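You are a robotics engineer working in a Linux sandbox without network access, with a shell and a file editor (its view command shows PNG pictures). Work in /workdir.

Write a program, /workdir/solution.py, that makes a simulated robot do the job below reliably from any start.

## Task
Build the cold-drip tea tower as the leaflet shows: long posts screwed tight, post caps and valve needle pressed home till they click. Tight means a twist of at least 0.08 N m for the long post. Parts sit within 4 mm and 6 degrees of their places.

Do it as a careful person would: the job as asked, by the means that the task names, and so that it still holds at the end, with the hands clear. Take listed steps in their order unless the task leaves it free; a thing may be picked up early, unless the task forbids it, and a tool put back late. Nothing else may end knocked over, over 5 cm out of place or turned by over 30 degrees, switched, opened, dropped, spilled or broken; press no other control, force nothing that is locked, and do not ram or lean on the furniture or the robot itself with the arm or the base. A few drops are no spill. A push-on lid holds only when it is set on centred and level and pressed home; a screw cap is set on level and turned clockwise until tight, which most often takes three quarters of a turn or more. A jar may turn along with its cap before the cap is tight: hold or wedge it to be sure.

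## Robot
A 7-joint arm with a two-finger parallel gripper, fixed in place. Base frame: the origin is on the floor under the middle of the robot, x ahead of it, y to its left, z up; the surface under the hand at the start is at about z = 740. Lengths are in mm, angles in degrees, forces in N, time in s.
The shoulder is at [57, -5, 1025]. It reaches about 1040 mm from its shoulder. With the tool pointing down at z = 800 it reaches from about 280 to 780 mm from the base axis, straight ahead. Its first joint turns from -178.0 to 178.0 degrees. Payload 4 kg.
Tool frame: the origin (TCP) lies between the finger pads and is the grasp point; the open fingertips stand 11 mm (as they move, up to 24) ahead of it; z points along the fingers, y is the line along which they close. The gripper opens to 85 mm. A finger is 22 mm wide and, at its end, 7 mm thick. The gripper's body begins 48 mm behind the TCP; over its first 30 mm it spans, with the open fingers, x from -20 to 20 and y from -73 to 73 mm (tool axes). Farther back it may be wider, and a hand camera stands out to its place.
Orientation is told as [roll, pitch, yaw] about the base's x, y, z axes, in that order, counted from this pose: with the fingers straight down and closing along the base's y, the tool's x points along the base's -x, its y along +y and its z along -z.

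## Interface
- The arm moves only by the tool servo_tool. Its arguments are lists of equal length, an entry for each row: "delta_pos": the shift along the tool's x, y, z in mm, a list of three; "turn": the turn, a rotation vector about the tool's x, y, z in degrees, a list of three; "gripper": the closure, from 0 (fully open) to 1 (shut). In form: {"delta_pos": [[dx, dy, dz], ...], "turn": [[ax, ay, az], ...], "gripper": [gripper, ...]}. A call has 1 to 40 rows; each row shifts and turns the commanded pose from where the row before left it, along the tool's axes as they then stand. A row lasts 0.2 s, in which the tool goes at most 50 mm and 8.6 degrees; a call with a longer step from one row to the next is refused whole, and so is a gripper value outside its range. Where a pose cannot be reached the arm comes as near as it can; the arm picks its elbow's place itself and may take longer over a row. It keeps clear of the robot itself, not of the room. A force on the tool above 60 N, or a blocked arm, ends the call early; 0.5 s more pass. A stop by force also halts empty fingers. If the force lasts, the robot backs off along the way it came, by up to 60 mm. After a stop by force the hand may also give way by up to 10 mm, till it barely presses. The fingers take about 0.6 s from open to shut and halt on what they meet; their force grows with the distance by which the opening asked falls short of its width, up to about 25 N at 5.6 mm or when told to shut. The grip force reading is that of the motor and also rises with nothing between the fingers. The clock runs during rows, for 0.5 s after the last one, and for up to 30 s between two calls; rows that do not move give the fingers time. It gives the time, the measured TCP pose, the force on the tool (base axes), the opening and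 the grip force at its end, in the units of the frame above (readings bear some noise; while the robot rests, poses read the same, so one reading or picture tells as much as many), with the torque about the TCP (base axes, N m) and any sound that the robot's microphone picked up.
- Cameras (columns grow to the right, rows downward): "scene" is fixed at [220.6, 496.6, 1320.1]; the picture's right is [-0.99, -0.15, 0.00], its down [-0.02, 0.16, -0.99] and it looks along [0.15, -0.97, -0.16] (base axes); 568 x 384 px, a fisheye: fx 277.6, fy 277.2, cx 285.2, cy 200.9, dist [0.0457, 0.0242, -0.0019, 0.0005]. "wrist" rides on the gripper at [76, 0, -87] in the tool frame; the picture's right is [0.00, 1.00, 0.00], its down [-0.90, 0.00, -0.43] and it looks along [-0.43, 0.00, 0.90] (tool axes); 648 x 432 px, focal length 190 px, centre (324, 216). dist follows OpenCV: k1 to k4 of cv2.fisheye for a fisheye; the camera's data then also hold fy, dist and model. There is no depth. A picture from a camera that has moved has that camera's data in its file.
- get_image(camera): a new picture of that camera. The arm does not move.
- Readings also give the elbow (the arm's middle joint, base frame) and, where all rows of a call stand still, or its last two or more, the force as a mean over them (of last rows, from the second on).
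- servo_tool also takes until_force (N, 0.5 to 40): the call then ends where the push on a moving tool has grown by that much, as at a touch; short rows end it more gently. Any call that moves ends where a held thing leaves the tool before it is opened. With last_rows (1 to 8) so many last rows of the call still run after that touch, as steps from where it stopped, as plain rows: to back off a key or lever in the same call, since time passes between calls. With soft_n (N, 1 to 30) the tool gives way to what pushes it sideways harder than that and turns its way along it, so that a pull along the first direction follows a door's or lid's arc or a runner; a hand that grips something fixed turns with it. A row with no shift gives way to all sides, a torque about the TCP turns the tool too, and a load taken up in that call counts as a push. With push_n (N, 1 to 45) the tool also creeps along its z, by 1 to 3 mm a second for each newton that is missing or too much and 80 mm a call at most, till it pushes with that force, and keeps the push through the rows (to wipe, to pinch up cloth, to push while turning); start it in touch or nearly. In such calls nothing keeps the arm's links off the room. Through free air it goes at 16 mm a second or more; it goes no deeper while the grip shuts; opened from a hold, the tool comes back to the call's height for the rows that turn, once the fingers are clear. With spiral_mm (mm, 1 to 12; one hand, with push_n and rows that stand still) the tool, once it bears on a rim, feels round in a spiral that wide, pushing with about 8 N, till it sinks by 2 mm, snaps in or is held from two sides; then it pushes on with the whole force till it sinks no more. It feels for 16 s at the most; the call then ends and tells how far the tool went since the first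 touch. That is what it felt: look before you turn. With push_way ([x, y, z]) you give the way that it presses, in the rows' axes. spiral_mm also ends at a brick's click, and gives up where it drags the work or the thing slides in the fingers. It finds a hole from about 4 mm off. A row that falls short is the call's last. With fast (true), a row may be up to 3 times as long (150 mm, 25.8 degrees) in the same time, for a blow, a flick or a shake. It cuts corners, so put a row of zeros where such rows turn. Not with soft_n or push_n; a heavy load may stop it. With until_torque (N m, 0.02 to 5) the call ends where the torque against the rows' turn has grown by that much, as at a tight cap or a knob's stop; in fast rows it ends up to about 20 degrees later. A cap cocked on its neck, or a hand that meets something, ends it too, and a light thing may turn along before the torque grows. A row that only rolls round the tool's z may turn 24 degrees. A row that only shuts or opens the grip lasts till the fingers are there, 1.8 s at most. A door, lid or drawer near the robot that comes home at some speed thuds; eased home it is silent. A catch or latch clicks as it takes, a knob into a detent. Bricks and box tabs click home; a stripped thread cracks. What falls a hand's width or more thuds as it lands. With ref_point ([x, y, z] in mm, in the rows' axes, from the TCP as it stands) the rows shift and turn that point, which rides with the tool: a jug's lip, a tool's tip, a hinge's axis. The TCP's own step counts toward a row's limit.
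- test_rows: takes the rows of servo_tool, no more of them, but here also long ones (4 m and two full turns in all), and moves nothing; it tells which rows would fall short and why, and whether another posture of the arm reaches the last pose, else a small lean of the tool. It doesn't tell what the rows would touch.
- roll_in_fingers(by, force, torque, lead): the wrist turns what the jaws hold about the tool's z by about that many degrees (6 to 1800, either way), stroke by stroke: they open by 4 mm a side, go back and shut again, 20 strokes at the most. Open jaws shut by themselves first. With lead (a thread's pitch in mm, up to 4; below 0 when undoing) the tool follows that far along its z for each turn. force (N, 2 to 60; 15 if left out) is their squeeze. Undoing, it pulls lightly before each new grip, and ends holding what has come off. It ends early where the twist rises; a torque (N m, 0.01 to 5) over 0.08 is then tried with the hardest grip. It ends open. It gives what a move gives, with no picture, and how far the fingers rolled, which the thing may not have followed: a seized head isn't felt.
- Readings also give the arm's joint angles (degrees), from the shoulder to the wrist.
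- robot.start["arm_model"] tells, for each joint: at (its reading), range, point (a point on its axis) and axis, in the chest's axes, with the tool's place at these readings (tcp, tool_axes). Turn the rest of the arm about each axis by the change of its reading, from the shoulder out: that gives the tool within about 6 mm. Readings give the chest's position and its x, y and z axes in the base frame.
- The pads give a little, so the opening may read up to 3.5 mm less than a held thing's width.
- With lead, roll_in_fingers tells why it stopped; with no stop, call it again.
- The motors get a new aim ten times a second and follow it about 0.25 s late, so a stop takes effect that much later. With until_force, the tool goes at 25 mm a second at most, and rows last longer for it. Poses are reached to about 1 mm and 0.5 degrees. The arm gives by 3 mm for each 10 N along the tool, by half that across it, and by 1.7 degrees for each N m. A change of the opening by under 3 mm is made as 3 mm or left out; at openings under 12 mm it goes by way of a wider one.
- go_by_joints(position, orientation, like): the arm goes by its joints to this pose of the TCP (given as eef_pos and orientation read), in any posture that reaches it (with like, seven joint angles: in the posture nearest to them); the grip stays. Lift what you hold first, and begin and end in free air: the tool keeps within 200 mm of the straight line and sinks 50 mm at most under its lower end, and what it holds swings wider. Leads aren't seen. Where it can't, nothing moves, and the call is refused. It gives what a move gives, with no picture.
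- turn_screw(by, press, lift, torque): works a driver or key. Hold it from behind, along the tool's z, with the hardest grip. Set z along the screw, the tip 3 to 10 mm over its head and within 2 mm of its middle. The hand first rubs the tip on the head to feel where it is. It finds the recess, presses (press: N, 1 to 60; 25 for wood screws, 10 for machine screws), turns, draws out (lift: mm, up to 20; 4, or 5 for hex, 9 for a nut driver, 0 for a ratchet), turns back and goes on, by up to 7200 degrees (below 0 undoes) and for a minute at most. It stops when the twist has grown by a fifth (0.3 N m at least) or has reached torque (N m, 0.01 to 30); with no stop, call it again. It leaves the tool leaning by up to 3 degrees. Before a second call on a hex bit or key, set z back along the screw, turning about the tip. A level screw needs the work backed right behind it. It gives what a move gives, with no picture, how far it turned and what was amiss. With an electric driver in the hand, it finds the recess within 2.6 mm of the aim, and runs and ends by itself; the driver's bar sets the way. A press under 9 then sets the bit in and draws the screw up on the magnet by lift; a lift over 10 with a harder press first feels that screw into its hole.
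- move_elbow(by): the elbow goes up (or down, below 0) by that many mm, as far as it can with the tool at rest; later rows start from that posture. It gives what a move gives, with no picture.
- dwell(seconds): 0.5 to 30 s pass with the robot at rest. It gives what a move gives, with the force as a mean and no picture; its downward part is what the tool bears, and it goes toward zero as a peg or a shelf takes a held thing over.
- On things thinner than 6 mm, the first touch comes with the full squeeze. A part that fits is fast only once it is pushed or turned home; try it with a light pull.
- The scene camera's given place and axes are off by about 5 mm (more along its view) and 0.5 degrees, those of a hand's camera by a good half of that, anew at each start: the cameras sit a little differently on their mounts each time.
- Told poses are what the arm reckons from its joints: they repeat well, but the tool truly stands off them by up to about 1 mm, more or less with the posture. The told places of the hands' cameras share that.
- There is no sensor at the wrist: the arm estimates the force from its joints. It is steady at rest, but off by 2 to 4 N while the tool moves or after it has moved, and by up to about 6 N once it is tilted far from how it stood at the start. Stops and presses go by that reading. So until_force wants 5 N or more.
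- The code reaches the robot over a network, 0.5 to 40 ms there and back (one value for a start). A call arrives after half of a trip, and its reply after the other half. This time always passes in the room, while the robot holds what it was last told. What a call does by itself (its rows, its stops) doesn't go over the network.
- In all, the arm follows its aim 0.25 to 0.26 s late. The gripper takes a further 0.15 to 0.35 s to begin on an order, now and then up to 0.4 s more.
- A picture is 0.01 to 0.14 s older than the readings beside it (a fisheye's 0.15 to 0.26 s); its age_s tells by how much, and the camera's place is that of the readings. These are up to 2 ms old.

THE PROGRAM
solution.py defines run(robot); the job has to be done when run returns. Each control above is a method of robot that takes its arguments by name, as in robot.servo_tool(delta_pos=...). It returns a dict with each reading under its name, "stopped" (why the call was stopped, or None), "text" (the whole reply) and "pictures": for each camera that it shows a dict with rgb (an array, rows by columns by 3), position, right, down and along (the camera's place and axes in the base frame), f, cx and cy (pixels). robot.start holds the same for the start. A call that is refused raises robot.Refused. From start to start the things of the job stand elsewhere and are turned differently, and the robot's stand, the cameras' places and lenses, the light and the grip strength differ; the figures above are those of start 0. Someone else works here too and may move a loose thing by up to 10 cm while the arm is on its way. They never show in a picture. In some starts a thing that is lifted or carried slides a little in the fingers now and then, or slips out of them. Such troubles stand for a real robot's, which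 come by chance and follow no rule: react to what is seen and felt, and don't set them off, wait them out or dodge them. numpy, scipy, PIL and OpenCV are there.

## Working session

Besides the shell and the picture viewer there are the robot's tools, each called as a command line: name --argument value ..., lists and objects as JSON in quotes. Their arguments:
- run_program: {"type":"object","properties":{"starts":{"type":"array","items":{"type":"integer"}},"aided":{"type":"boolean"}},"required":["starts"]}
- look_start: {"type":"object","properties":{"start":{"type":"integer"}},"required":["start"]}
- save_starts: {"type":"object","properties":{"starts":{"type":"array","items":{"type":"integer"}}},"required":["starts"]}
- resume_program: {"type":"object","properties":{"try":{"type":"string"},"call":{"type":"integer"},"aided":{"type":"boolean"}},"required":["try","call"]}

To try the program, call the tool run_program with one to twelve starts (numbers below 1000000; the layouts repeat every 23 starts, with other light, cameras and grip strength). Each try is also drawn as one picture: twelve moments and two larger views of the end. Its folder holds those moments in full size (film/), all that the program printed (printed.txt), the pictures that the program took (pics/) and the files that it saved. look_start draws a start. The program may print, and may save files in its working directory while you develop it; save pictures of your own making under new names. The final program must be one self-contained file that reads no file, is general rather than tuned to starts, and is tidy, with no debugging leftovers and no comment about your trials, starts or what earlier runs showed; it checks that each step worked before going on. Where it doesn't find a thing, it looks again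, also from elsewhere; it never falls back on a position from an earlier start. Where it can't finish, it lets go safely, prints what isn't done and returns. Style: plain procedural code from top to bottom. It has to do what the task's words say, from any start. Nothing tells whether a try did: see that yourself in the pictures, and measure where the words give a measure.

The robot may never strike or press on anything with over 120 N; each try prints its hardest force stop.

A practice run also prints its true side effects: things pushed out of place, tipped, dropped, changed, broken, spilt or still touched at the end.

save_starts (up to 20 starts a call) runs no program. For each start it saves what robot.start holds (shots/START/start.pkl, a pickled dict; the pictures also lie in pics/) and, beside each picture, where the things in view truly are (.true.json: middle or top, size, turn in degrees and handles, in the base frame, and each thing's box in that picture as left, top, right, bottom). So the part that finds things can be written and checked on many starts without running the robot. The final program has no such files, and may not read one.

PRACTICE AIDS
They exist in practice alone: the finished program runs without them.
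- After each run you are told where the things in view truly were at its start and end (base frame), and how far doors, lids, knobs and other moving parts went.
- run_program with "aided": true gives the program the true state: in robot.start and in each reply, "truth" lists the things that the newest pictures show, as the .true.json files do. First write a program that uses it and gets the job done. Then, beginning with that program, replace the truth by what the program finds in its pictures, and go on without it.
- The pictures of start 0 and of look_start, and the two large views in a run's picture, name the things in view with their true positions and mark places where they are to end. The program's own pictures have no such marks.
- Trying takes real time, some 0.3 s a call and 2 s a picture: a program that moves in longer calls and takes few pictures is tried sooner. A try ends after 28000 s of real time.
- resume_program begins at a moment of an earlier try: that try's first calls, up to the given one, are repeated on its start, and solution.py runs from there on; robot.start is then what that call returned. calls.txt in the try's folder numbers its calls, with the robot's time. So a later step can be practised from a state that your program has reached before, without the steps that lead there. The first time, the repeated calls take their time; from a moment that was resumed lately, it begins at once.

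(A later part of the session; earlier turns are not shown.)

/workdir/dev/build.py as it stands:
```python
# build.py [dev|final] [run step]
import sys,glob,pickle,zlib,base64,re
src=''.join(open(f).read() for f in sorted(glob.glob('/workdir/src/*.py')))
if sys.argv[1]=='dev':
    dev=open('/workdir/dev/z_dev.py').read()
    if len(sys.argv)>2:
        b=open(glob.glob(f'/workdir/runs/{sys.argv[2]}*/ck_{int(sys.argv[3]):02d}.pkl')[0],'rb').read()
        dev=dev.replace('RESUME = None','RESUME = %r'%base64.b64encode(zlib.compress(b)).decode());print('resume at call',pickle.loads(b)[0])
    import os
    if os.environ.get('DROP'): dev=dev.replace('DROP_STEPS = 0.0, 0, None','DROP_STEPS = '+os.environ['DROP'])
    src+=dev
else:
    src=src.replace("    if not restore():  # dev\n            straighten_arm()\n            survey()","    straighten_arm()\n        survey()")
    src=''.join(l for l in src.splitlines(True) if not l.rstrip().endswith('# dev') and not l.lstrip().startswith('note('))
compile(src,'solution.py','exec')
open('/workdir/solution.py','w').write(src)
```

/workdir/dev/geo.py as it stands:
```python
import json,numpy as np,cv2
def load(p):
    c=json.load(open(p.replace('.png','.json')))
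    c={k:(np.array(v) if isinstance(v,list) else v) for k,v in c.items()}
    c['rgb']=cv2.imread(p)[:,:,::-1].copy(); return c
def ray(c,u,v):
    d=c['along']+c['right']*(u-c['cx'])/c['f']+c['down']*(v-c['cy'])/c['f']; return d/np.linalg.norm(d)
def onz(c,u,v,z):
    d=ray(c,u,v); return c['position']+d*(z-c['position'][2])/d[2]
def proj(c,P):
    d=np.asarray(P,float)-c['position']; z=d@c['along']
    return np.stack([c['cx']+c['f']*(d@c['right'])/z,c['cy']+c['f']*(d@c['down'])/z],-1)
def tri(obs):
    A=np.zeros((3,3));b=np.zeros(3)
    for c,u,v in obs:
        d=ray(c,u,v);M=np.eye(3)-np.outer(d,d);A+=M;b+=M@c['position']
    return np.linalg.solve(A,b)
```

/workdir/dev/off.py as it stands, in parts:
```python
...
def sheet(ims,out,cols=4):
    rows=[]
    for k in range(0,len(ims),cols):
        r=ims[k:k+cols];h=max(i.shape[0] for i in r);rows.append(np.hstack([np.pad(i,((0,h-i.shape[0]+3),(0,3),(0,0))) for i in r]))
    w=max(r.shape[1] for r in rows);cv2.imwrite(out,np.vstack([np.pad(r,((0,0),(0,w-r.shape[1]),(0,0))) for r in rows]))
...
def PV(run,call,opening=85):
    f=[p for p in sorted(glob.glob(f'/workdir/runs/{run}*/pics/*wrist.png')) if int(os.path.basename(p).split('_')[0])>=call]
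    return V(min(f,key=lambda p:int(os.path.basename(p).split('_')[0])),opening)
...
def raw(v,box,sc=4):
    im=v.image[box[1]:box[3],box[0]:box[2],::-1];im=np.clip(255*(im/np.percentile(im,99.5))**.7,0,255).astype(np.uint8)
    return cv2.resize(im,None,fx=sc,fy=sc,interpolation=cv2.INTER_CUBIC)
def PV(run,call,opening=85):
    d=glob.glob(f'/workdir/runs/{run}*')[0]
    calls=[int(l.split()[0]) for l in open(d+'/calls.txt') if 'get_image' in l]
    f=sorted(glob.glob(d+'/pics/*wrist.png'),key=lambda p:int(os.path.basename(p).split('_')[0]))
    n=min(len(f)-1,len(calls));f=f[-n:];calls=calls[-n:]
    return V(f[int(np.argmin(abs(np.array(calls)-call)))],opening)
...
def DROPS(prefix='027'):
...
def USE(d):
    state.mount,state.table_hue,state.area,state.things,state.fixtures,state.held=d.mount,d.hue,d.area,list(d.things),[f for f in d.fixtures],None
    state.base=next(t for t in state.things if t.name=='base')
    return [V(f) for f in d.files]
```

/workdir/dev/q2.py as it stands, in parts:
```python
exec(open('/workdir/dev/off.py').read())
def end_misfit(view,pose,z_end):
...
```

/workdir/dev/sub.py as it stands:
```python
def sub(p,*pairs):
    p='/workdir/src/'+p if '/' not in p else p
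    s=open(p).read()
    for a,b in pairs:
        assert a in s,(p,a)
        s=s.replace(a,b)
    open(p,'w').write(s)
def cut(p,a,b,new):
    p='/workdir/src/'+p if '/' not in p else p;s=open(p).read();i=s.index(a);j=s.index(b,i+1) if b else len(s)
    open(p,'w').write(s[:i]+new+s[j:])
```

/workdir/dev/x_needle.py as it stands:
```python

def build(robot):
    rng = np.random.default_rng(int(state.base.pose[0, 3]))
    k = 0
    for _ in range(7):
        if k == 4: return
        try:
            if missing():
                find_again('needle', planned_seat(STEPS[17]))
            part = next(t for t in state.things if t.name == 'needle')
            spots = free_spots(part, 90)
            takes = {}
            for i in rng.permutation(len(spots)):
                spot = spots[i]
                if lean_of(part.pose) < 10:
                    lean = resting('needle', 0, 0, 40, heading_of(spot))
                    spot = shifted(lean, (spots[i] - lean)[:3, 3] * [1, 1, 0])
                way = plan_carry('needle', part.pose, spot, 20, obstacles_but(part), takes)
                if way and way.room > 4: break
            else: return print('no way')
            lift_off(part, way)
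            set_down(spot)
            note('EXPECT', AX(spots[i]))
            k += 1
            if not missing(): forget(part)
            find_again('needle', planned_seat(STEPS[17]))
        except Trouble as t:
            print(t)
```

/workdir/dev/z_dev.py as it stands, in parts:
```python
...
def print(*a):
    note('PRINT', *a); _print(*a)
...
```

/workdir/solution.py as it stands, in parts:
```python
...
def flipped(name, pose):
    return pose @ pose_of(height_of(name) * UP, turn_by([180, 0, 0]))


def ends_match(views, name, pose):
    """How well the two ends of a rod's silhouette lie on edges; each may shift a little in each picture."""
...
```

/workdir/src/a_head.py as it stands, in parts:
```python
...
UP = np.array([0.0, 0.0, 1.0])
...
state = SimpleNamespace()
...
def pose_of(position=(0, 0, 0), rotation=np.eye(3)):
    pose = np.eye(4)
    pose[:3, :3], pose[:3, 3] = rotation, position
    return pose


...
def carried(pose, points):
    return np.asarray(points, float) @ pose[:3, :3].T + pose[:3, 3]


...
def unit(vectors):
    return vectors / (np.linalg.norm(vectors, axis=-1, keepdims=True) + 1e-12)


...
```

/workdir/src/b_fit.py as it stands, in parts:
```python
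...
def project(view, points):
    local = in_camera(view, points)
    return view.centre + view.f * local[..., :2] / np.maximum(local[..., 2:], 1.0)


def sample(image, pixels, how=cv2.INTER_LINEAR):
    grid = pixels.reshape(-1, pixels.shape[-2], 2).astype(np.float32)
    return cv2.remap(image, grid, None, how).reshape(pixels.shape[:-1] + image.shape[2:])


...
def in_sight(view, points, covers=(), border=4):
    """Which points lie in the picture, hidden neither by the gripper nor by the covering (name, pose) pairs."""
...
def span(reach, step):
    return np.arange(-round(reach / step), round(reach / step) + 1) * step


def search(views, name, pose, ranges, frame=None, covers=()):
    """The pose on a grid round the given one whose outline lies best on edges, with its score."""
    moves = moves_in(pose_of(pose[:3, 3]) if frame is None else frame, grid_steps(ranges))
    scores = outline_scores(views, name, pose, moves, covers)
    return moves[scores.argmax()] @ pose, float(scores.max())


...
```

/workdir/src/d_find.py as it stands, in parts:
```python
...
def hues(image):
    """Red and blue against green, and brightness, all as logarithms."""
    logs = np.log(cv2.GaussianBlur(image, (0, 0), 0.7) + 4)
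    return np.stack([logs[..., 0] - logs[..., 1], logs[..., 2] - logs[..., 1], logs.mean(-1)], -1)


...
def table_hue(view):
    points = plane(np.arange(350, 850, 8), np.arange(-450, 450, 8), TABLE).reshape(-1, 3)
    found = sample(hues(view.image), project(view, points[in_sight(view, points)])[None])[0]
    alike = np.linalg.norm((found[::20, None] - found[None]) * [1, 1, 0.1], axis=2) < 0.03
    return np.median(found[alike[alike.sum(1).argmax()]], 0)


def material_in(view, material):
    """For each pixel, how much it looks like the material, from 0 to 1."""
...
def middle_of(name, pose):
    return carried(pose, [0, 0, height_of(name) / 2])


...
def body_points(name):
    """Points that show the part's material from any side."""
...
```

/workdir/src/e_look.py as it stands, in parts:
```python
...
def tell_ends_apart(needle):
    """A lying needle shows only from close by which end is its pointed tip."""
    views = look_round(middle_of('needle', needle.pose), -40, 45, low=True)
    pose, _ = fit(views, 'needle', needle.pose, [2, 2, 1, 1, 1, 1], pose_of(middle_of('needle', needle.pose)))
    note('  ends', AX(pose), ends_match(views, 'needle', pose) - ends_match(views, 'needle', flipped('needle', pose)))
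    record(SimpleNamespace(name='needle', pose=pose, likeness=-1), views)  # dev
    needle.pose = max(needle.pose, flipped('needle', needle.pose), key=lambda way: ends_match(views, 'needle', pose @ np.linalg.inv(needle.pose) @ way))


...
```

```bash
cd /workdir && cat > dev/e1.py <<'E'
exec(open('dev/sub.py').read())
sub('src/e_look.py',("""    needle.pose = max(needle.pose, flipped('needle', needle.pose), key=lambda way: ends_match(views, 'needle', pose @ np.linalg.inv(needle.pose) @ way))
""","""    if ends_match(views, 'needle', flipped('needle', pose)) > ends_match(views, 'needle', pose):
        needle.pose = flipped('needle', needle.pose)
"""))
E
python dev/e1.py && python dev/build.py dev && cat dev/x_needle.py >> solution.py
```

```text
(no output)
```

run_program --starts '[46,47,48,50]' --aided true

```text
start 46: the program ran to its end; ended at 1693 s after 902 calls; force stops 0; side effects: none; picture: runs/038_start46/film.png
truly, at the start (base frame, mm): tower base middle [523.0, -44.0, 757.0], turned -90.0 degrees; short post middle [465.0, 362.0, 791.0], turned 74.0 degrees; short post middle [513.0, 348.0, 791.0], turned 74.0 degrees; short post middle [561.0, 334.0, 791.0], turned 74.0 degrees; shelf ring middle [401.0, 168.0, 747.0], turned 111.0 degrees; shelf ring middle [627.0, 207.0, 747.0], turned 174.0 degrees; glass carafe middle [765.0, -150.0, 779.0], turned -96.0 degrees; carafe funnel middle [670.0, 52.0, 748.0], turned 20.0 degrees; short leaf glass middle [588.0, -520.0, 776.0], turned -136.0 degrees; tall water glass middle [801.0, -289.0, 787.0], turned 45.0 degrees; stemmed leaf filter middle [442.0, -525.0, 777.0], turned 58.0 degrees; drip spreader middle [464.0, -360.0, 748.0], turned 108.0 degrees; ice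 grid middle [531.0, -191.0, 773.0], turned 80.0 degrees; wooden lid middle [430.0, -258.0, 748.0], turned -175.0 degrees; long post middle [479.0, 408.0, 827.0], turned 74.0 degrees; post cap middle [672.0, -132.0, 750.0], turned 172.0 degrees
truly, at the end (base frame, mm): short post middle [465.0, 362.0, 791.0], turned 74.0 degrees; short post middle [513.0, 348.0, 791.0], turned 74.0 degrees; short post middle [561.0, 334.0, 791.0], turned 74.0 degrees; shelf ring middle [401.0, 168.0, 747.0], turned 111.0 degrees; short leaf glass middle [588.0, -520.0, 776.0], turned -136.0 degrees; tall water glass middle [801.0, -289.0, 787.0], turned 45.0 degrees; stemmed leaf filter middle [442.0, -525.0, 777.0], turned 58.0 degrees; long post middle [479.0, 408.0, 827.0], turned 74.0 degrees; long post middle [527.0, 394.0, 827.0], turned 74.0 degrees; long post middle [575.0, 380.0, 827.0], turned 74.0 degrees; red tape gun middle [483.0, 597.0, 769.0], turned 5.0 degrees; post block middle [496.0, 378.0, 755.0], turned -106.0 degrees; brown carton right wall middle [449.0, 820.0, 744.0], turned to 2.0 degrees (shut 90.0, open 0.0); brown carton right top flap middle [534.0, 820.0, 744.0], turned to -0.0 degrees (shut 90.0, open 0.0); brown carton right bottom flap middle [364.0, 820.0, 744.0], turned to -0.0 degrees (shut 90.0, open 0.0); brown carton back wall middle [449.0, 855.0, 751.0], turned to 178.0 degrees (shut 90.0, open 0.0)
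truly, parts that move: brown carton right wall turns from 90 (shut) to 0 (open) degrees: 2 at the start, 2 to 2 on the way, 2 at the end; brown carton right top flap turns from 90 (shut) to 0 (open) degrees: -0 at the start, -0 to -0 on the way, -0 at the end; brown carton right bottom flap turns from 90 (shut) to 0 (open) degrees: -0 at the start, -0 to -0 on the way, -0 at the end; brown carton back wall turns from 90 (shut) to 0 (open) degrees: 178 at the start, 178 to 178 on the way, 178 at the end
not found: needle
not found: needle
not found: needle
not found: needle
not found: needle
not found: needle
not found: needle
END done 0 cpu 280 time 1692.9

start 47: the program ran to its end; ended at 506 s after 275 calls; force stops 0; side effects: none; picture: runs/038_start47/film.png
truly, at the start (base frame, mm): tower base middle [564.0, 30.0, 757.0], turned -90.0 degrees; short post middle [464.0, 425.0, 791.0], turned 80.0 degrees; short post middle [514.0, 416.0, 791.0], turned 80.0 degrees; short post middle [563.0, 408.0, 791.0], turned 80.0 degrees; shelf ring middle [457.0, 251.0, 747.0], turned 107.0 degrees; shelf ring middle [683.0, 272.0, 747.0], turned -96.0 degrees; glass carafe middle [754.0, -55.0, 779.0], turned 149.0 degrees; carafe funnel middle [394.0, 88.0, 748.0], turned -172.0 degrees; short leaf glass middle [777.0, -176.0, 776.0], turned -109.0 degrees; tall water glass middle [654.0, -478.0, 770.0], turned 1.0 degrees; stemmed leaf filter middle [492.0, -170.0, 777.0], turned -22.0 degrees; drip spreader middle [453.0, -285.0, 748.0], turned -107.0 degrees; ice grid middle [743.0, -377.0, 773.0], turned -102.0 degrees; wooden lid middle [393.0, -158.0, 748.0], turned 91.0 degrees; long post middle [472.0, 472.0, 827.0], turned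 80.0 degrees; post cap middle [605.0, -176.0, 750.0], turned -90.0 degrees
truly, at the end (base frame, mm): tower base middle [564.0, 30.0, 757.0], turned -90.0 degrees; short post middle [464.0, 425.0, 791.0], turned 80.0 degrees; short post middle [514.0, 416.0, 791.0], turned 80.0 degrees; short post middle [563.0, 408.0, 791.0], turned 80.0 degrees; shelf ring middle [457.0, 251.0, 747.0], turned 107.0 degrees; shelf ring middle [683.0, 272.0, 747.0], turned -96.0 degrees; glass carafe middle [754.0, -55.0, 779.0], turned 149.0 degrees; carafe funnel middle [394.0, 88.0, 748.0], turned -172.0 degrees; short leaf glass middle [777.0, -176.0, 776.0], turned -109.0 degrees; tall water glass middle [654.0, -478.0, 770.0], turned 1.0 degrees; stemmed leaf filter middle [492.0, -170.0, 777.0], turned -22.0 degrees; drip spreader middle [453.0, -285.0, 748.0], turned -107.0 degrees; ice grid middle [743.0, -377.0, 773.0], turned -102.0 degrees; wooden lid middle [393.0, -158.0, 748.0], turned 91.0 degrees; long post middle [472.0, 472.0, 827.0], turned 80.0 degrees; post cap middle [605.0, -176.0, 750.0], turned -90.0 degrees
the hand has no room to set the needle down
the needle is not where it was
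END done 0 cpu 57 time 505.8

start 48: the program ran to its end; ended at 489 s after 274 calls; force stops 0; side effects: none; picture: runs/038_start48/film.png
truly, at the start (base frame, mm): tower base middle [400.0, -91.0, 757.0], turned -180.0 degrees; short post middle [510.0, 320.0, 791.0], turned 80.0 degrees; short post middle [559.0, 312.0, 791.0], turned 80.0 degrees; short post middle [608.0, 303.0, 791.0], turned 80.0 degrees; shelf ring middle [344.0, 154.0, 747.0], turned 110.0 degrees; shelf ring middle [562.0, 177.0, 747.0], turned 179.0 degrees; glass carafe middle [577.0, -74.0, 779.0], turned -45.0 degrees; carafe funnel middle [567.0, -246.0, 748.0], turned -158.0 degrees; short leaf glass middle [700.0, -158.0, 776.0], turned -130.0 degrees; tall water glass middle [759.0, -318.0, 787.0], turned 64.0 degrees; stemmed leaf filter middle [304.0, -518.0, 777.0], turned -42.0 degrees; drip spreader middle [337.0, -432.0, 748.0], turned -140.0 degrees; ice grid middle [507.0, -586.0, 773.0], turned 117.0 degrees; wooden lid middle [330.0, -272.0, 748.0], turned 44.0 degrees; long post middle [518.0, 368.0, 827.0], turned 80.0 degrees; post cap middle [348.0, -354.0, 750.0], turned -6.0 degrees
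truly, at the end (base frame, mm): tower base middle [400.0, -91.0, 757.0], turned -180.0 degrees; short post middle [510.0, 320.0, 791.0], turned 80.0 degrees; short post middle [559.0, 312.0, 791.0], turned 80.0 degrees; short post middle [608.0, 303.0, 791.0], turned 80.0 degrees; shelf ring middle [344.0, 154.0, 747.0], turned 110.0 degrees; shelf ring middle [562.0, 177.0, 747.0], turned 179.0 degrees; glass carafe middle [577.0, -74.0, 779.0], turned -45.0 degrees; carafe funnel middle [567.0, -246.0, 748.0], turned -158.0 degrees; short leaf glass middle [700.0, -158.0, 776.0], turned -130.0 degrees; tall water glass middle [759.0, -318.0, 787.0], turned 64.0 degrees; stemmed leaf filter middle [304.0, -518.0, 777.0], turned -42.0 degrees; drip spreader middle [337.0, -432.0, 748.0], turned -140.0 degrees; ice grid middle [507.0, -586.0, 773.0], turned 117.0 degrees; wooden lid middle [330.0, -272.0, 748.0], turned 44.0 degrees; long post middle [518.0, 368.0, 827.0], turned 80.0 degrees; post cap middle [348.0, -354.0, 750.0], turned -6.0 degrees
END done 0 cpu 65 time 489.5

start 50: the program ran to its end; ended at 1649 s after 897 calls; force stops 0; side effects: none; picture: runs/038_start50/film.png
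truly, at the start (base frame, mm): tower base middle [488.0, 11.0, 757.0], turned 103.0 degrees; short post middle [497.0, 390.0, 791.0], turned 97.0 degrees; short post middle [547.0, 396.0, 791.0], turned 97.0 degrees; short post middle [597.0, 402.0, 791.0], turned 97.0 degrees; shelf ring middle [399.0, 242.0, 747.0], turned 110.0 degrees; shelf ring middle [601.0, 242.0, 747.0], turned 161.0 degrees; glass carafe middle [554.0, -180.0, 779.0], turned 95.0 degrees; carafe funnel middle [790.0, -275.0, 748.0], turned -2.0 degrees; short leaf glass middle [529.0, -297.0, 767.0], turned -114.0 degrees; tall water glass middle [558.0, -448.0, 787.0], turned -8.0 degrees; stemmed leaf filter middle [323.0, -375.0, 777.0], turned -108.0 degrees; drip spreader middle [447.0, -296.0, 748.0], turned -107.0 degrees; ice grid middle [464.0, -157.0, 773.0], turned -96.0 degrees; wooden lid middle [367.0, -174.0, 748.0], turned 125.0 degrees; long post middle [492.0, 438.0, 827.0], turned 97.0 degrees; post cap middle [317.0, 70.0, 750.0], turned -14.0 degrees
truly, at the end (base frame, mm): tower base middle [488.0, 11.0, 757.0], turned 103.0 degrees; short post middle [497.0, 390.0, 791.0], turned 97.0 degrees; short post middle [547.0, 396.0, 791.0], turned 97.0 degrees; short post middle [597.0, 402.0, 791.0], turned 97.0 degrees; shelf ring middle [399.0, 242.0, 747.0], turned 110.0 degrees; shelf ring middle [601.0, 242.0, 747.0], turned 161.0 degrees; glass carafe middle [554.0, -180.0, 779.0], turned 95.0 degrees; carafe funnel middle [790.0, -275.0, 748.0], turned -2.0 degrees; short leaf glass middle [529.0, -297.0, 767.0], turned -114.0 degrees; tall water glass middle [558.0, -448.0, 787.0], turned -8.0 degrees; stemmed leaf filter middle [323.0, -375.0, 777.0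], turned -108.0 degrees; drip spreader middle [447.0, -296.0, 748.0], turned -107.0 degrees; ice grid middle [464.0, -157.0, 773.0], turned -96.0 degrees; wooden lid middle [367.0, -174.0, 748.0], turned 125.0 degrees; long post middle [492.0, 438.0, 827.0], turned 97.0 degrees; long post middle [542.0, 444.0, 827.0], turned 97.0 degrees
not found: needle
not found: needle
not found: needle
not found: needle
not found: needle
END done 0 cpu 255 time 1649.1
```

```bash
cd /workdir; for s in 46 47 48 50; do echo == $s; grep -vE "hover|in hand|  at |mount|parts" runs/038_start$s/log.txt | cut -c1-150 | head -n 50; done
```

```text
== 46
[41]   way [416.58 375.6  746.    -0.    -0.  ] merit 10.11 open 26 tilt 20.0 terms [ 46.6  514.38 867.78 -16.6   -5.72 -19.17]
[47]   close [ 0.53  0.08 -0.  ] 0.8 off [-0.49  0.39  0.23  0.37 -0.15 -0.33]
[48]   width 7.7
[51]   held [ 0.16  0.02  0.15 -0.03 -0.1  -0.  ] 0.66 free [ 0.    0.01  0.51 -0.04 -0.18 -0.  ] 0.67
[53]   held [-0.12 -0.32 -0.13  0.05  0.09  0.  ] 0.64 free [ 0.12 -0.25 13.79 -0.   -1.84 -0.  ] 0.71
[58]     short 1.32 [ 0.57 -0.66] [1.3, -0.6, 0.1] [-0.06, 0.13, 0.0]
[61] EXPECT [ 334.85 -132.4   743.95   51.62  -24.87]
[78]   guess needle [549. 112. 810.] 54 0.15
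[168]   guess needle [455. -23. 849.] 55 0.14
[184]   guess needle [473. 564. 823.] 14 0.23
[192]   guess needle [458. 565. 800.] 166 0.23
[192] PRINT not found: needle
[266]   guess needle [409. 572. 744.] 90 0.18
[274]   guess needle [478. 601. 805.] 0 0.13
[307]   guess needle [485. 343. 882.] 89 0.15
[323]   guess needle [491. 574. 844.] 44 0.14
[323] PRINT not found: needle
[389]   guess needle [270. -57. 813.] 38 0.13
[397]   elbow 69.3 [-164.4    68.76   76.47] [25.6, 50.9, -66.5, 76.7, 46.1, 81.1, 101.8]
[406]   guess needle [478. 601. 805.] 0 0.13
[447]   guess needle [462. 561. 799.] 174 0.17
[447] PRINT not found: needle
[513]   guess needle [271. -77. 827.] 173 0.14
[519]   elbow 57.35 [-99.09  48.52  41.71] [39.1, 56.4, -50.4, 50.1, 40.1, 86.9, 25.6]
[563]   guess needle [460. 566. 796.] 165 0.2
[563] PRINT not found: needle
[670]   guess needle [469. 562. 829.] 171 0.31
[670] PRINT not found: needle
[777]   guess needle [488. 560. 855.] 56 0.14
[777] PRINT not found: needle
[793]   guess needle [563. 118. 800.] 53 0.15
[851]   guess needle [271. -77. 826.] 179 0.14
[857]   elbow 58.62 [-100.39   49.03   43.79] [38.8, 56.9, -51.7, 49.8, 41.3, 87.4, 25.3]
[901]   guess needle [456. 572. 800.] 174 0.19
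[901] PRINT not found: needle
[902] PRINT END done 0 cpu 280 time 1692.9
== 47
[41]   way [414.76 434.4  746.    -0.    -0.  ] merit 7.73 open 26 tilt 20.0 terms [ 50.77 557.18 867.78  -0.77  -0.27 -20.  ]
[47]   close [ 0.04 -0.3  -0.  ] 0.84 off [ 0.13  0.19  0.35 -0.17  0.13 -0.06]
[48]   width 8.0
[51]   held [ 0.13 -0.04  0.1  -0.12  0.04 -0.  ] 0.73 free [ 0.   -0.07  0.37 -0.19  0.11 -0.  ] 0.71
[54]   held [ 0.03 -0.11  0.01  0.03  0.07  0.  ] 0.73 free [ 0.13  0.02 18.3   0.05 -4.88  0.  ] 0.68
[60]     short -3.14 [-0.26 -0.39] [-1.0, -0.3, 4.0] [0.0, 0.02, 0.3]
[63] EXPECT [ 564.25 -507.8   743.95  -54.62   17.29]
[80]   guess needle [ 518. -492.  744.] 90 0.65
[88]   ends [ 462.73 -473.84  745.07   54.34  -18.15] -0.06
[88]   guess needle [ 519. -493.  744.] 91 -1
[88] found again [('needle', array([ 518., -492.,  744.]), 90, 162, 0.63)]
[88]   way [ 574.41 -510.69  743.95  -54.42   17.92] merit 10.63 open 26 tilt 78.0 terms [ -47.31  666.89  767.7  -150.91    5.83  -10.49]
[95]   close [-0.69 -0.33  0.  ] 0.57 off [-0.4  -1.47  1.25 -0.03 -0.19 -0.13]
[97]   felt 1.96 [511.4, -490.6, 765.5] [0.4, 1.7, 2.3] False
[98]   width 8.0
[101]   held [-0.19  0.06 -0.09  0.02 -0.01  0.  ] 0.49 free [-0.53 -0.27 -4.81  0.02  2.59  0.  ] 0.63
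[101]     SLID
[101] PRINT the hand has no room to set the needle down
[101]   way [ 573.29 -510.85  743.95  -54.35   18.12] merit 19.11 open 26 tilt 90.0 terms [-47.15 670.81 765.95  28.72  -0.    -0.  ]
[104]     SOUND heard: thud
[105] gone ['needle'] 0.29
[105] PRINT the needle is not where it was
[121]   guess needle [ 499. -486.  744.] 90 0.64
[129]   ends [ 555.82 -504.2   744.53  -54.52   17.6 ] -0.43
[129]   guess needle [ 500. -486.  744.] 90 -1
[129] found again [('needle', array([ 499., -486.,  744.]), 90, -18, 0.66)]
[129]   way [ 443.16 -467.92  743.95   54.54  -17.54] merit 19.25 open 26 tilt 90.0 terms [-47.83 656.16 765.95  30.01  -0.     0.  ]
[136]   close [-0.5   0.27  0.  ] 0.61 off [ 0.32  0.42  0.84  0.02 -0.01 -0.25]
[138]   felt 1.18 [500.4, -487.0, 763.8] [-0.3, 0.4, 2.0] False
[139] NOTE slid to 8.0
[139]   width 8.0
[142]   held [ 0.26  0.08  0.1   0.    0.02 -0.  ] 0.71 free [ 0.15  0.08  0.74 -0.   -0.13 -0.  ] 0.73
[144]   held [ 0.03 -0.1   0.03 -0.    0.02  0.  ] 0.76 free [ 0.03 -0.1   0.07 -0.    0.14  0.  ] 0.75
[150]     short -0.07 [-0.03  0.27] [-2.0, 1.1, 1.4] [-0.07, -0.41, 0.22]
[153] EXPECT [ 430.05 -358.9   743.95   56.27  -10.78]
[170]   guess needle [ 488. -369.  744.] 90 0.72
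[178]   ends [ 546.63 -380.49  745.16  -56.21   11.12] -0.66
[178]   guess needle [ 489. -369.  745.] 90 -1
[178] found again [('needle', array([ 489., -369.,  744.]), 90, -11, 0.62)]
[178]   way [ 430.91 -357.56  743.95   56.21  -11.11] merit 16.25 open 26 tilt 90.0 terms [-40.65 566.75 765.95  29.48  -0.     0.  ]
[181]   faint cap 0.4
[184]   close [-0.32 -0.29  0.  ] 0.62 off [ 0.32 -0.65  1.52 -0.09 -0.02  0.35]
[186]   felt 1.08 [489.8, -369.5, 763.8] [-0.7, 2.3, -0.3] False
[187]   width 7.6
[190]   held [ 0.46  0.05  0.13 -0.    0.01  0.  ] 0.65 free [ 0.37  0.07  1.24 -0.   -0.36  0.  ] 0.67
[192]   held [ 0.06 -0.    0.05 -0.    0.03  0.  ] 0.63 free [ 0.07 -0.01  0.13  0.    0.31  0.  ] 0.63
[198]     short -0.13 [ 0.18 -0.67] [-0.9, 1.7, 0.2] [-0.33, 0.06, 0.1]
[201] EXPECT [ 566.83 -485.91  743.95  -18.29   54.3 ]
[218]   guess needle [ 547. -429.  744.] 90 0.73
[226]   ends [ 529.08 -372.85  744.74   18.03  -54.38] -0.65
== 48
[41]   way [459.45 328.81 746.    -0.    -0.  ] merit 10.05 open 26 tilt 20.0 terms [ 39.35 513.83 867.78  15.65   5.4  -19.26]
[47]   close [ 0.02  0.25 -0.  ] 0.67 off [ 0.72  0.47  0.13  0.13 -0.02 -0.14]
[49]   width 8.0
[52]   held [ 0.22  0.14  0.18  0.03 -0.07  0.  ] 0.66 free [ 0.01  0.13  0.67  0.03 -0.13  0.  ] 0.65
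[54]   held [ 0.08 -0.04  0.05  0.04  0.05  0.  ] 0.64 free [ 0.1  -0.01 15.34  0.09 -4.09  0.  ] 0.71
[60]     short -4.6 [-0.29  0.13] [0.4, -2.2, 4.0] [0.16, 0.02, 0.0]
[63] EXPECT [ 422.51 -231.88  743.95   22.81  -52.56]
[122]   guess needle [ 439. -273.  744.] 90 0.38
[130]   ends [ 462.63 -327.06  745.04  -22.45   52.71] -0.63
[130]   guess needle [ 440. -273.  745.] 90 -1
[130] found again [('needle', array([ 440., -273.,  744.]), 90, -67, 0.57)]
[130]   way [ 416.62 -218.2   743.95   22.36  -52.75] merit 16.28 open 26 tilt 90.0 terms [-35.75 468.36 765.95 148.72   0.     0.  ]
[136]   close [0.34 0.05 0.  ] 0.66 off [ 0.09  0.09  0.45 -0.36 -0.15  0.18]
[137]   felt 1.87 [440.5, -273.9, 763.7] [0.0, 0.1, 2.7] False
[138]   width 7.6
[141]   held [0.15 0.14 0.07 0.   0.02 0.  ] 0.68 free [ 0.12  0.15  0.42 -0.   -0.26 -0.  ] 0.69
[143]   held [ 0.08  0.13  0.    0.   -0.01 -0.  ] 0.7 free [ 0.    0.13  0.09 -0.   -0.05 -0.  ] 0.68
[149]     short 0.23 [0.3  0.35] [0.3, -2.2, 1.4] [0.21, 0.1, 0.09]
[152] EXPECT [364.14 359.02 743.95 -37.03 -43.72]
[169]   guess needle [325. 314. 744.] 90 0.43
[177]   ends [286.89 269.19 744.48  37.08  43.68] -0.87
[177]   guess needle [325. 314. 744.] 90 -1
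[177] found again [('needle', array([325., 314., 744.]), 90, -130, 0.63)]
[177]   way [363.09 359.41 743.95 -37.09 -43.67] merit 14.49 open 26 tilt 90.0 terms [ 49.88 432.35 765.95  -0.22   0.     0.  ]
[183]   close [ 0.56 -0.51 -0.  ] 0.76 off [ 0.28  0.05  1.22 -0.19  0.2  -0.14]
[185]   felt 1.46 [339.8, 330.6, 763.7] [-0.9, 0.0, 1.6] True
[186]   width 7.6
[189]   held [ 0.2   0.25  0.07  0.   -0.03  0.  ] 0.51 free [ 0.03  0.28  0.83 -0.   -0.11 -0.  ] 0.53
[191]   held [ 0.21  0.03  0.08  0.   -0.02 -0.  ] 0.68 free [-0.09  0.05 -3.02  0.    0.34  0.  ] 0.56
[197]     short -0.09 [-0.11  0.27] [-0.4, 0.4, -0.6] [-0.19, 0.14, -0.1]
[200] EXPECT [451.73  77.14 743.95  52.7  -22.48]
[217]   guess needle [504.  54. 744.] 90 0.3
[225]   ends [450.45  77.42 744.17  52.67 -22.55] 0.79
[225]   guess needle [505.  54. 744.] 90 -1
[225] found again [('needle', array([504.,  54., 744.]), 90, -23, 0.55)]
[225]   way [450.2   77.63 743.95  52.65 -22.61] merit 19.25 open 26 tilt 90.0 terms [  6.9  448.76 765.95 -30.14  -0.    -0.  ]
[231]   close [-0.15  0.15  0.  ] 0.7 off [-0.16  0.26 -0.87 -0.07  0.21  0.21]
[233]   felt 1.28 [506.3, 53.7, 763.9] [0.9, 0.1, 3.2] False
[234]   width 7.6
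[237]   held [ 0.38  0.22  0.14  0.    0.02 -0.  ] 0.54 free [ 0.31  0.25  1.11  0.   -0.57 -0.  ] 0.55
[239]   held [-0.06  0.04 -0.03 -0.    0.   -0.  ] 0.63 free [ 0.06  0.06 -0.63 -0.    0.26 -0.  ] 0.63
[245]     short -0.04 [ 0.03 -0.31] [-0.4, -1.6, 0.8] [0.13, 0.05, -0.02]
[248] EXPECT [330.93 366.55 743.95  34.06  46.08]
[265]   guess needle [365. 414. 744.] 90 0.37
[273]   ends [330.4  366.81 744.49  34.19  45.98] 0.64
[273]   guess needle [366. 414. 744.] 90 -1
[273] found again [('needle', array([365., 415., 744.]), 90, 53, 0.66)]
[274] PRINT END done 0 cpu 65 time 489.5
== 50
[41]   way [447.19 384.36 746.    -0.    -0.  ] merit -0.36 open 26 tilt 32.0 terms [ 44.06 544.41 867.61 -99.06  31.6   -5.04]
[51]   close [-1.33  1.33  0.  ] 0.83 off [ 0.39 -0.7   0.05 -0.23 -0.19 -0.24]
[53]   width 8.0
[56]   held [ 0.19  0.19  0.1  -0.01  0.06  0.  ] 0.79 free [ 0.    0.2  -2.08 -0.    0.38  0.  ] 0.71
[64]   held [ 0.16  0.01  0.18  0.04 -0.07 -0.  ] 0.67 free [-0.01  0.03 -2.11  0.06  0.05 -0.  ] 0.68
[70]     short -1.59 [ 0.17 -0.88] [-2.2, -0.3, 5.9] [0.08, -0.3, 0.07]
[73] EXPECT [ 481.11 -460.48  743.95  -45.75  -34.5 ]
[124]   guess needle [ 437. -495.  744.] 90 0.33
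[132]   ends [ 390.1  -530.54  744.55   45.51   34.8 ] -0.66
[132]   guess needle [ 437. -495.  745.] 90 -1
[132] found again [('needle', array([ 437., -496.,  744.]), 90, -143, 0.65)]
[132]   way [ 484.39 -460.01  743.95  -45.71  -34.55] merit 10.65 open 26 tilt 90.0 terms [-54.89 623.24 765.95  91.97  -0.    -0.  ]
[135]   faint needle 0.41
[138]   close [-0.31  0.94 -0.  ] 0.77 off [-0.12 -0.36  0.9   0.07  0.26 -0.14]
[140]   felt 1.44 [419.1, -509.6, 763.4] [1.1, -1.2, 0.8] False
[141]   width 7.6
[144]   held [ 0.35  0.15 -0.12  0.   -0.01 -0.  ] 0.74 free [ 0.39  0.15 -0.37 -0.    0.07 -0.  ] 0.73
[146]   held [ 0.07 -0.    0.13 -0.    0.04 -0.  ] 0.68 free [ 0.08  0.    0.34 -0.    0.11 -0.  ] 0.68
[152]     short 0.13 [-0.24  0.32] [1.0, -0.4, 0.9] [0.04, 0.09, 0.04]
[155] EXPECT [ 511.33 -389.93  743.95  -55.67   13.53]
[172]   guess needle [ 453. -380.  744.] 90 0.26
[180]   ends [ 510.18 -393.23  744.87  -55.7    13.42] 0.07
[180]   guess needle [ 453. -379.  744.] 91 -1
[180] found again [('needle', array([ 453., -379.,  744.]), 90, 166, 0.43)]
[180]   way [ 510.36 -393.28  743.95  -55.7    13.42] merit 14.49 open 26 tilt 90.0 terms [ -45.3   526.09  765.95 -148.25    0.     -0.  ]
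[183]   faint cap 0.28
[186]   close [0.17 1.34 0.  ] 0.41 off [-0.73  1.01 -0.97 -0.4  -0.09  0.02]
[188]   felt 1.48 [430.5, -375.1, 763.5] [0.9, -0.3, 0.7] False
[189]   width 8.0
[192]   held [-0.09  0.19 -0.01  0.    0.04 -0.  ] 0.59 free [-0.07  0.21  0.04 -0.    0.38 -0.  ] 0.64
[194]   held [-0.02  0.02 -0.   -0.    0.01 -0.  ] 0.61 free [-0.05  0.03  0.11 -0.    0.16 -0.  ] 0.61
[200]     short -0.2 [ 0.54 -0.23] [1.3, -1.3, 1.7] [0.24, 0.11, 0.11]
[203] EXPECT [679.36   2.76 743.95  -5.2  -57.06]
[220]   guess needle [670. -57. 744.] 90 0.14
[278]   guess needle [621. -63. 789.] 49 0.3
[294]   guess needle [392. 624. 744.] 90 0.15
[302]   guess needle [501. 624. 805.] 0 0.14
[342]   guess needle [450. 609. 793.] 163 0.18
[342] PRINT not found: needle
[358]   guess needle [670. -57. 744.] 90 0.16
[416]   guess needle [622. -70. 787.] 49 0.29
[424]   guess needle [344. -72. 832.] 55 0.13
[449]   guess needle [ 860. -236.  837.] 124 0.14
[481]   guess needle [449. 605. 806.] 17 0.28
[481] PRINT not found: needle
[498]   guess needle [911. -76. 849.] 40 0.15
[506]   guess needle [670. -57. 744.] 90 0.15
[564]   guess needle [608. -68. 800.] 132 0.26
[580]   guess needle [404. 616. 744.] 90 0.19
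[620]   guess needle [448. 605. 807.] 163 0.28
```

```bash
cd /workdir && cat > dev/q.py <<'E'
exec(open('/workdir/dev/off.py').read())
def lying(x,y,ax,ay):
    z=unit(np.r_[ax,ay,0]);xx=np.array([0,0,-1.]);return pose_of([x,y,743.95],np.c_[xx,np.cross(z,xx),z])
ims=[]
for run,P,cs in (('038_start46',lying(327.1,-128.8,51.5,-25.2),(63,65,67,69)),('038_start50',lying(675.4,1.76,-5.2,-57.06),(205,207,209,211)),('038_start48',lying(450.45,77.42,52.67,-22.55),(202,204,206,208)),('038_start47',lying(430.91,-357.56,56.21,-11.11),(155,157,159,161))):
    d=DROPS(run)[0];USE(d)
    for c in cs:
        v=PV(run,c)
        p,s=search([v],'needle',P,{0:span(12,1),1:span(12,1),5:span(6,1)},pose_of(middle_of('needle',P)))
        pts=carried(p,np.outer(np.linspace(8,110,20),UP))
        h=sample(hues(v.image)-state.table_hue.astype(np.float32),project(v,pts)[None])[0]
        print(run,c,round(s,2),np.median(h,0),h.std(0),sample(material_in(v,'copper'),project(v,pts)[None]).mean().round(2),np.linalg.norm(pts[10]-v.camera[:3,3]).round())
        q=project(v,pts[10]).astype(int);b=(max(q[0]-70,0),max(q[1]-70,0),q[0]+70,q[1]+70)
        ims.append(raw(v,b,2))
sheet(ims,'v/a.png',4)
E
python dev/q.py
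```

```text
038_start46 63 0.94 [ 0.32 -0.22 -0.79] [0.07 0.05 0.34] 0.28 341.0
038_start46 65 0.94 [ 0.32 -0.22 -0.79] [0.07 0.05 0.34] 0.28 341.0
038_start46 67 0.94 [ 0.37 -0.22 -0.52] [0.07 0.04 0.26] 0.52 304.0
038_start46 69 0.9 [ 0.39 -0.24 -0.58] [0.03 0.02 0.22] 0.67 304.0
038_start50 205 0.93 [ 0.37 -0.22 -0.46] [0.04 0.01 0.16] 0.5 300.0
038_start50 207 0.93 [ 0.37 -0.22 -0.46] [0.04 0.01 0.16] 0.5 300.0
038_start50 209 0.95 [ 0.35 -0.21 -0.46] [0.05 0.01 0.16] 0.37 305.0
038_start50 211 0.9 [ 0.28 -0.17 -0.79] [0.04 0.01 0.28] 0.08 347.0
038_start48 202 0.95 [ 0.33 -0.19 -0.5 ] [0.04 0.05 0.22] 0.23 354.0
038_start48 204 0.95 [ 0.33 -0.19 -0.5 ] [0.04 0.05 0.22] 0.23 354.0
038_start48 206 0.91 [ 0.37 -0.24 -0.44] [0.05 0.02 0.24] 0.54 323.0
038_start48 208 0.9 [ 0.37 -0.22 -0.27] [0.04 0.03 0.22] 0.5 301.0
038_start47 155 0.89 [ 0.38 -0.26 -0.6 ] [0.01 0.04 0.21] 0.71 329.0
038_start47 157 0.89 [ 0.38 -0.26 -0.6 ] [0.01 0.04 0.21] 0.71 329.0
038_start47 159 0.89 [ 0.4  -0.26 -0.54] [0.02 0.04 0.22] 0.85 294.0
038_start47 161 0.94 [ 0.45 -0.34 -0.64] [0.06 0.06 0.26] 0.83 318.0
```

```bash
cd /workdir && cat > dev/q.py <<'E'
exec(open('/workdir/dev/off.py').read())
ims=[]
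def over(value, width=0.03): return np.clip(0.5 + value / width, 0, 1)
for run,cs in (('038_start46',(65,)),('038_start50',(211,)),('038_start48',(204,)),('038_start48',(250,))):
    d=DROPS(run)[0];USE(d)
    for c in cs:
        v=PV(run,c)
        red,blue,light=np.moveaxis(hues(v.image)-state.table_hue,2,0)
        m=over(red-0.2,0.1)*over(red+0.9*blue-0.02,0.08)*over(light+1.2,0.2)*over(-blue-0.08,.06)
        ims+=[raw(v,(0,0,648,330),1),np.dstack([material_in(v,'copper'),m,m])[:330].__mul__(255).astype(np.uint8)]
        for t in state.things:
            if t.name in('ring','base','lid','long post','needle'):
                pts=carried(t.pose,body_points(t.name));ok=in_sight(v,pts)
                if ok.mean()>.8: print(run,t.name,np.median(sample(hues(v.image)-state.table_hue.astype(np.float32),project(v,pts)[None])[0],0))
sheet(ims,'v/a.png',2)
E
python dev/q.py
```

```text
038_start46 base [ 0.28 -0.24 -0.83]
038_start50 ring [ 0.33 -0.3  -0.82]
038_start50 ring [ 0.25 -0.12 -0.68]
038_start48 ring [ 0.12  0.05 -0.34]
038_start48 lid [ 0.31 -0.29 -0.9 ]
038_start48 long post [ 0.34 -1.38 -1.03]
038_start48 long post [ 0.34 -1.39 -1.11]
038_start48 long post [ 0.33 -1.33 -1.03]
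038_start48 ring [ 0.14  0.03 -0.36]
038_start48 ring [ 0.28 -0.19 -0.64]
038_start48 long post [ 0.33 -1.35 -1.03]
038_start48 long post [ 0.34 -1.41 -1.06]
038_start48 long post [ 0.34 -1.4  -1.09]
```

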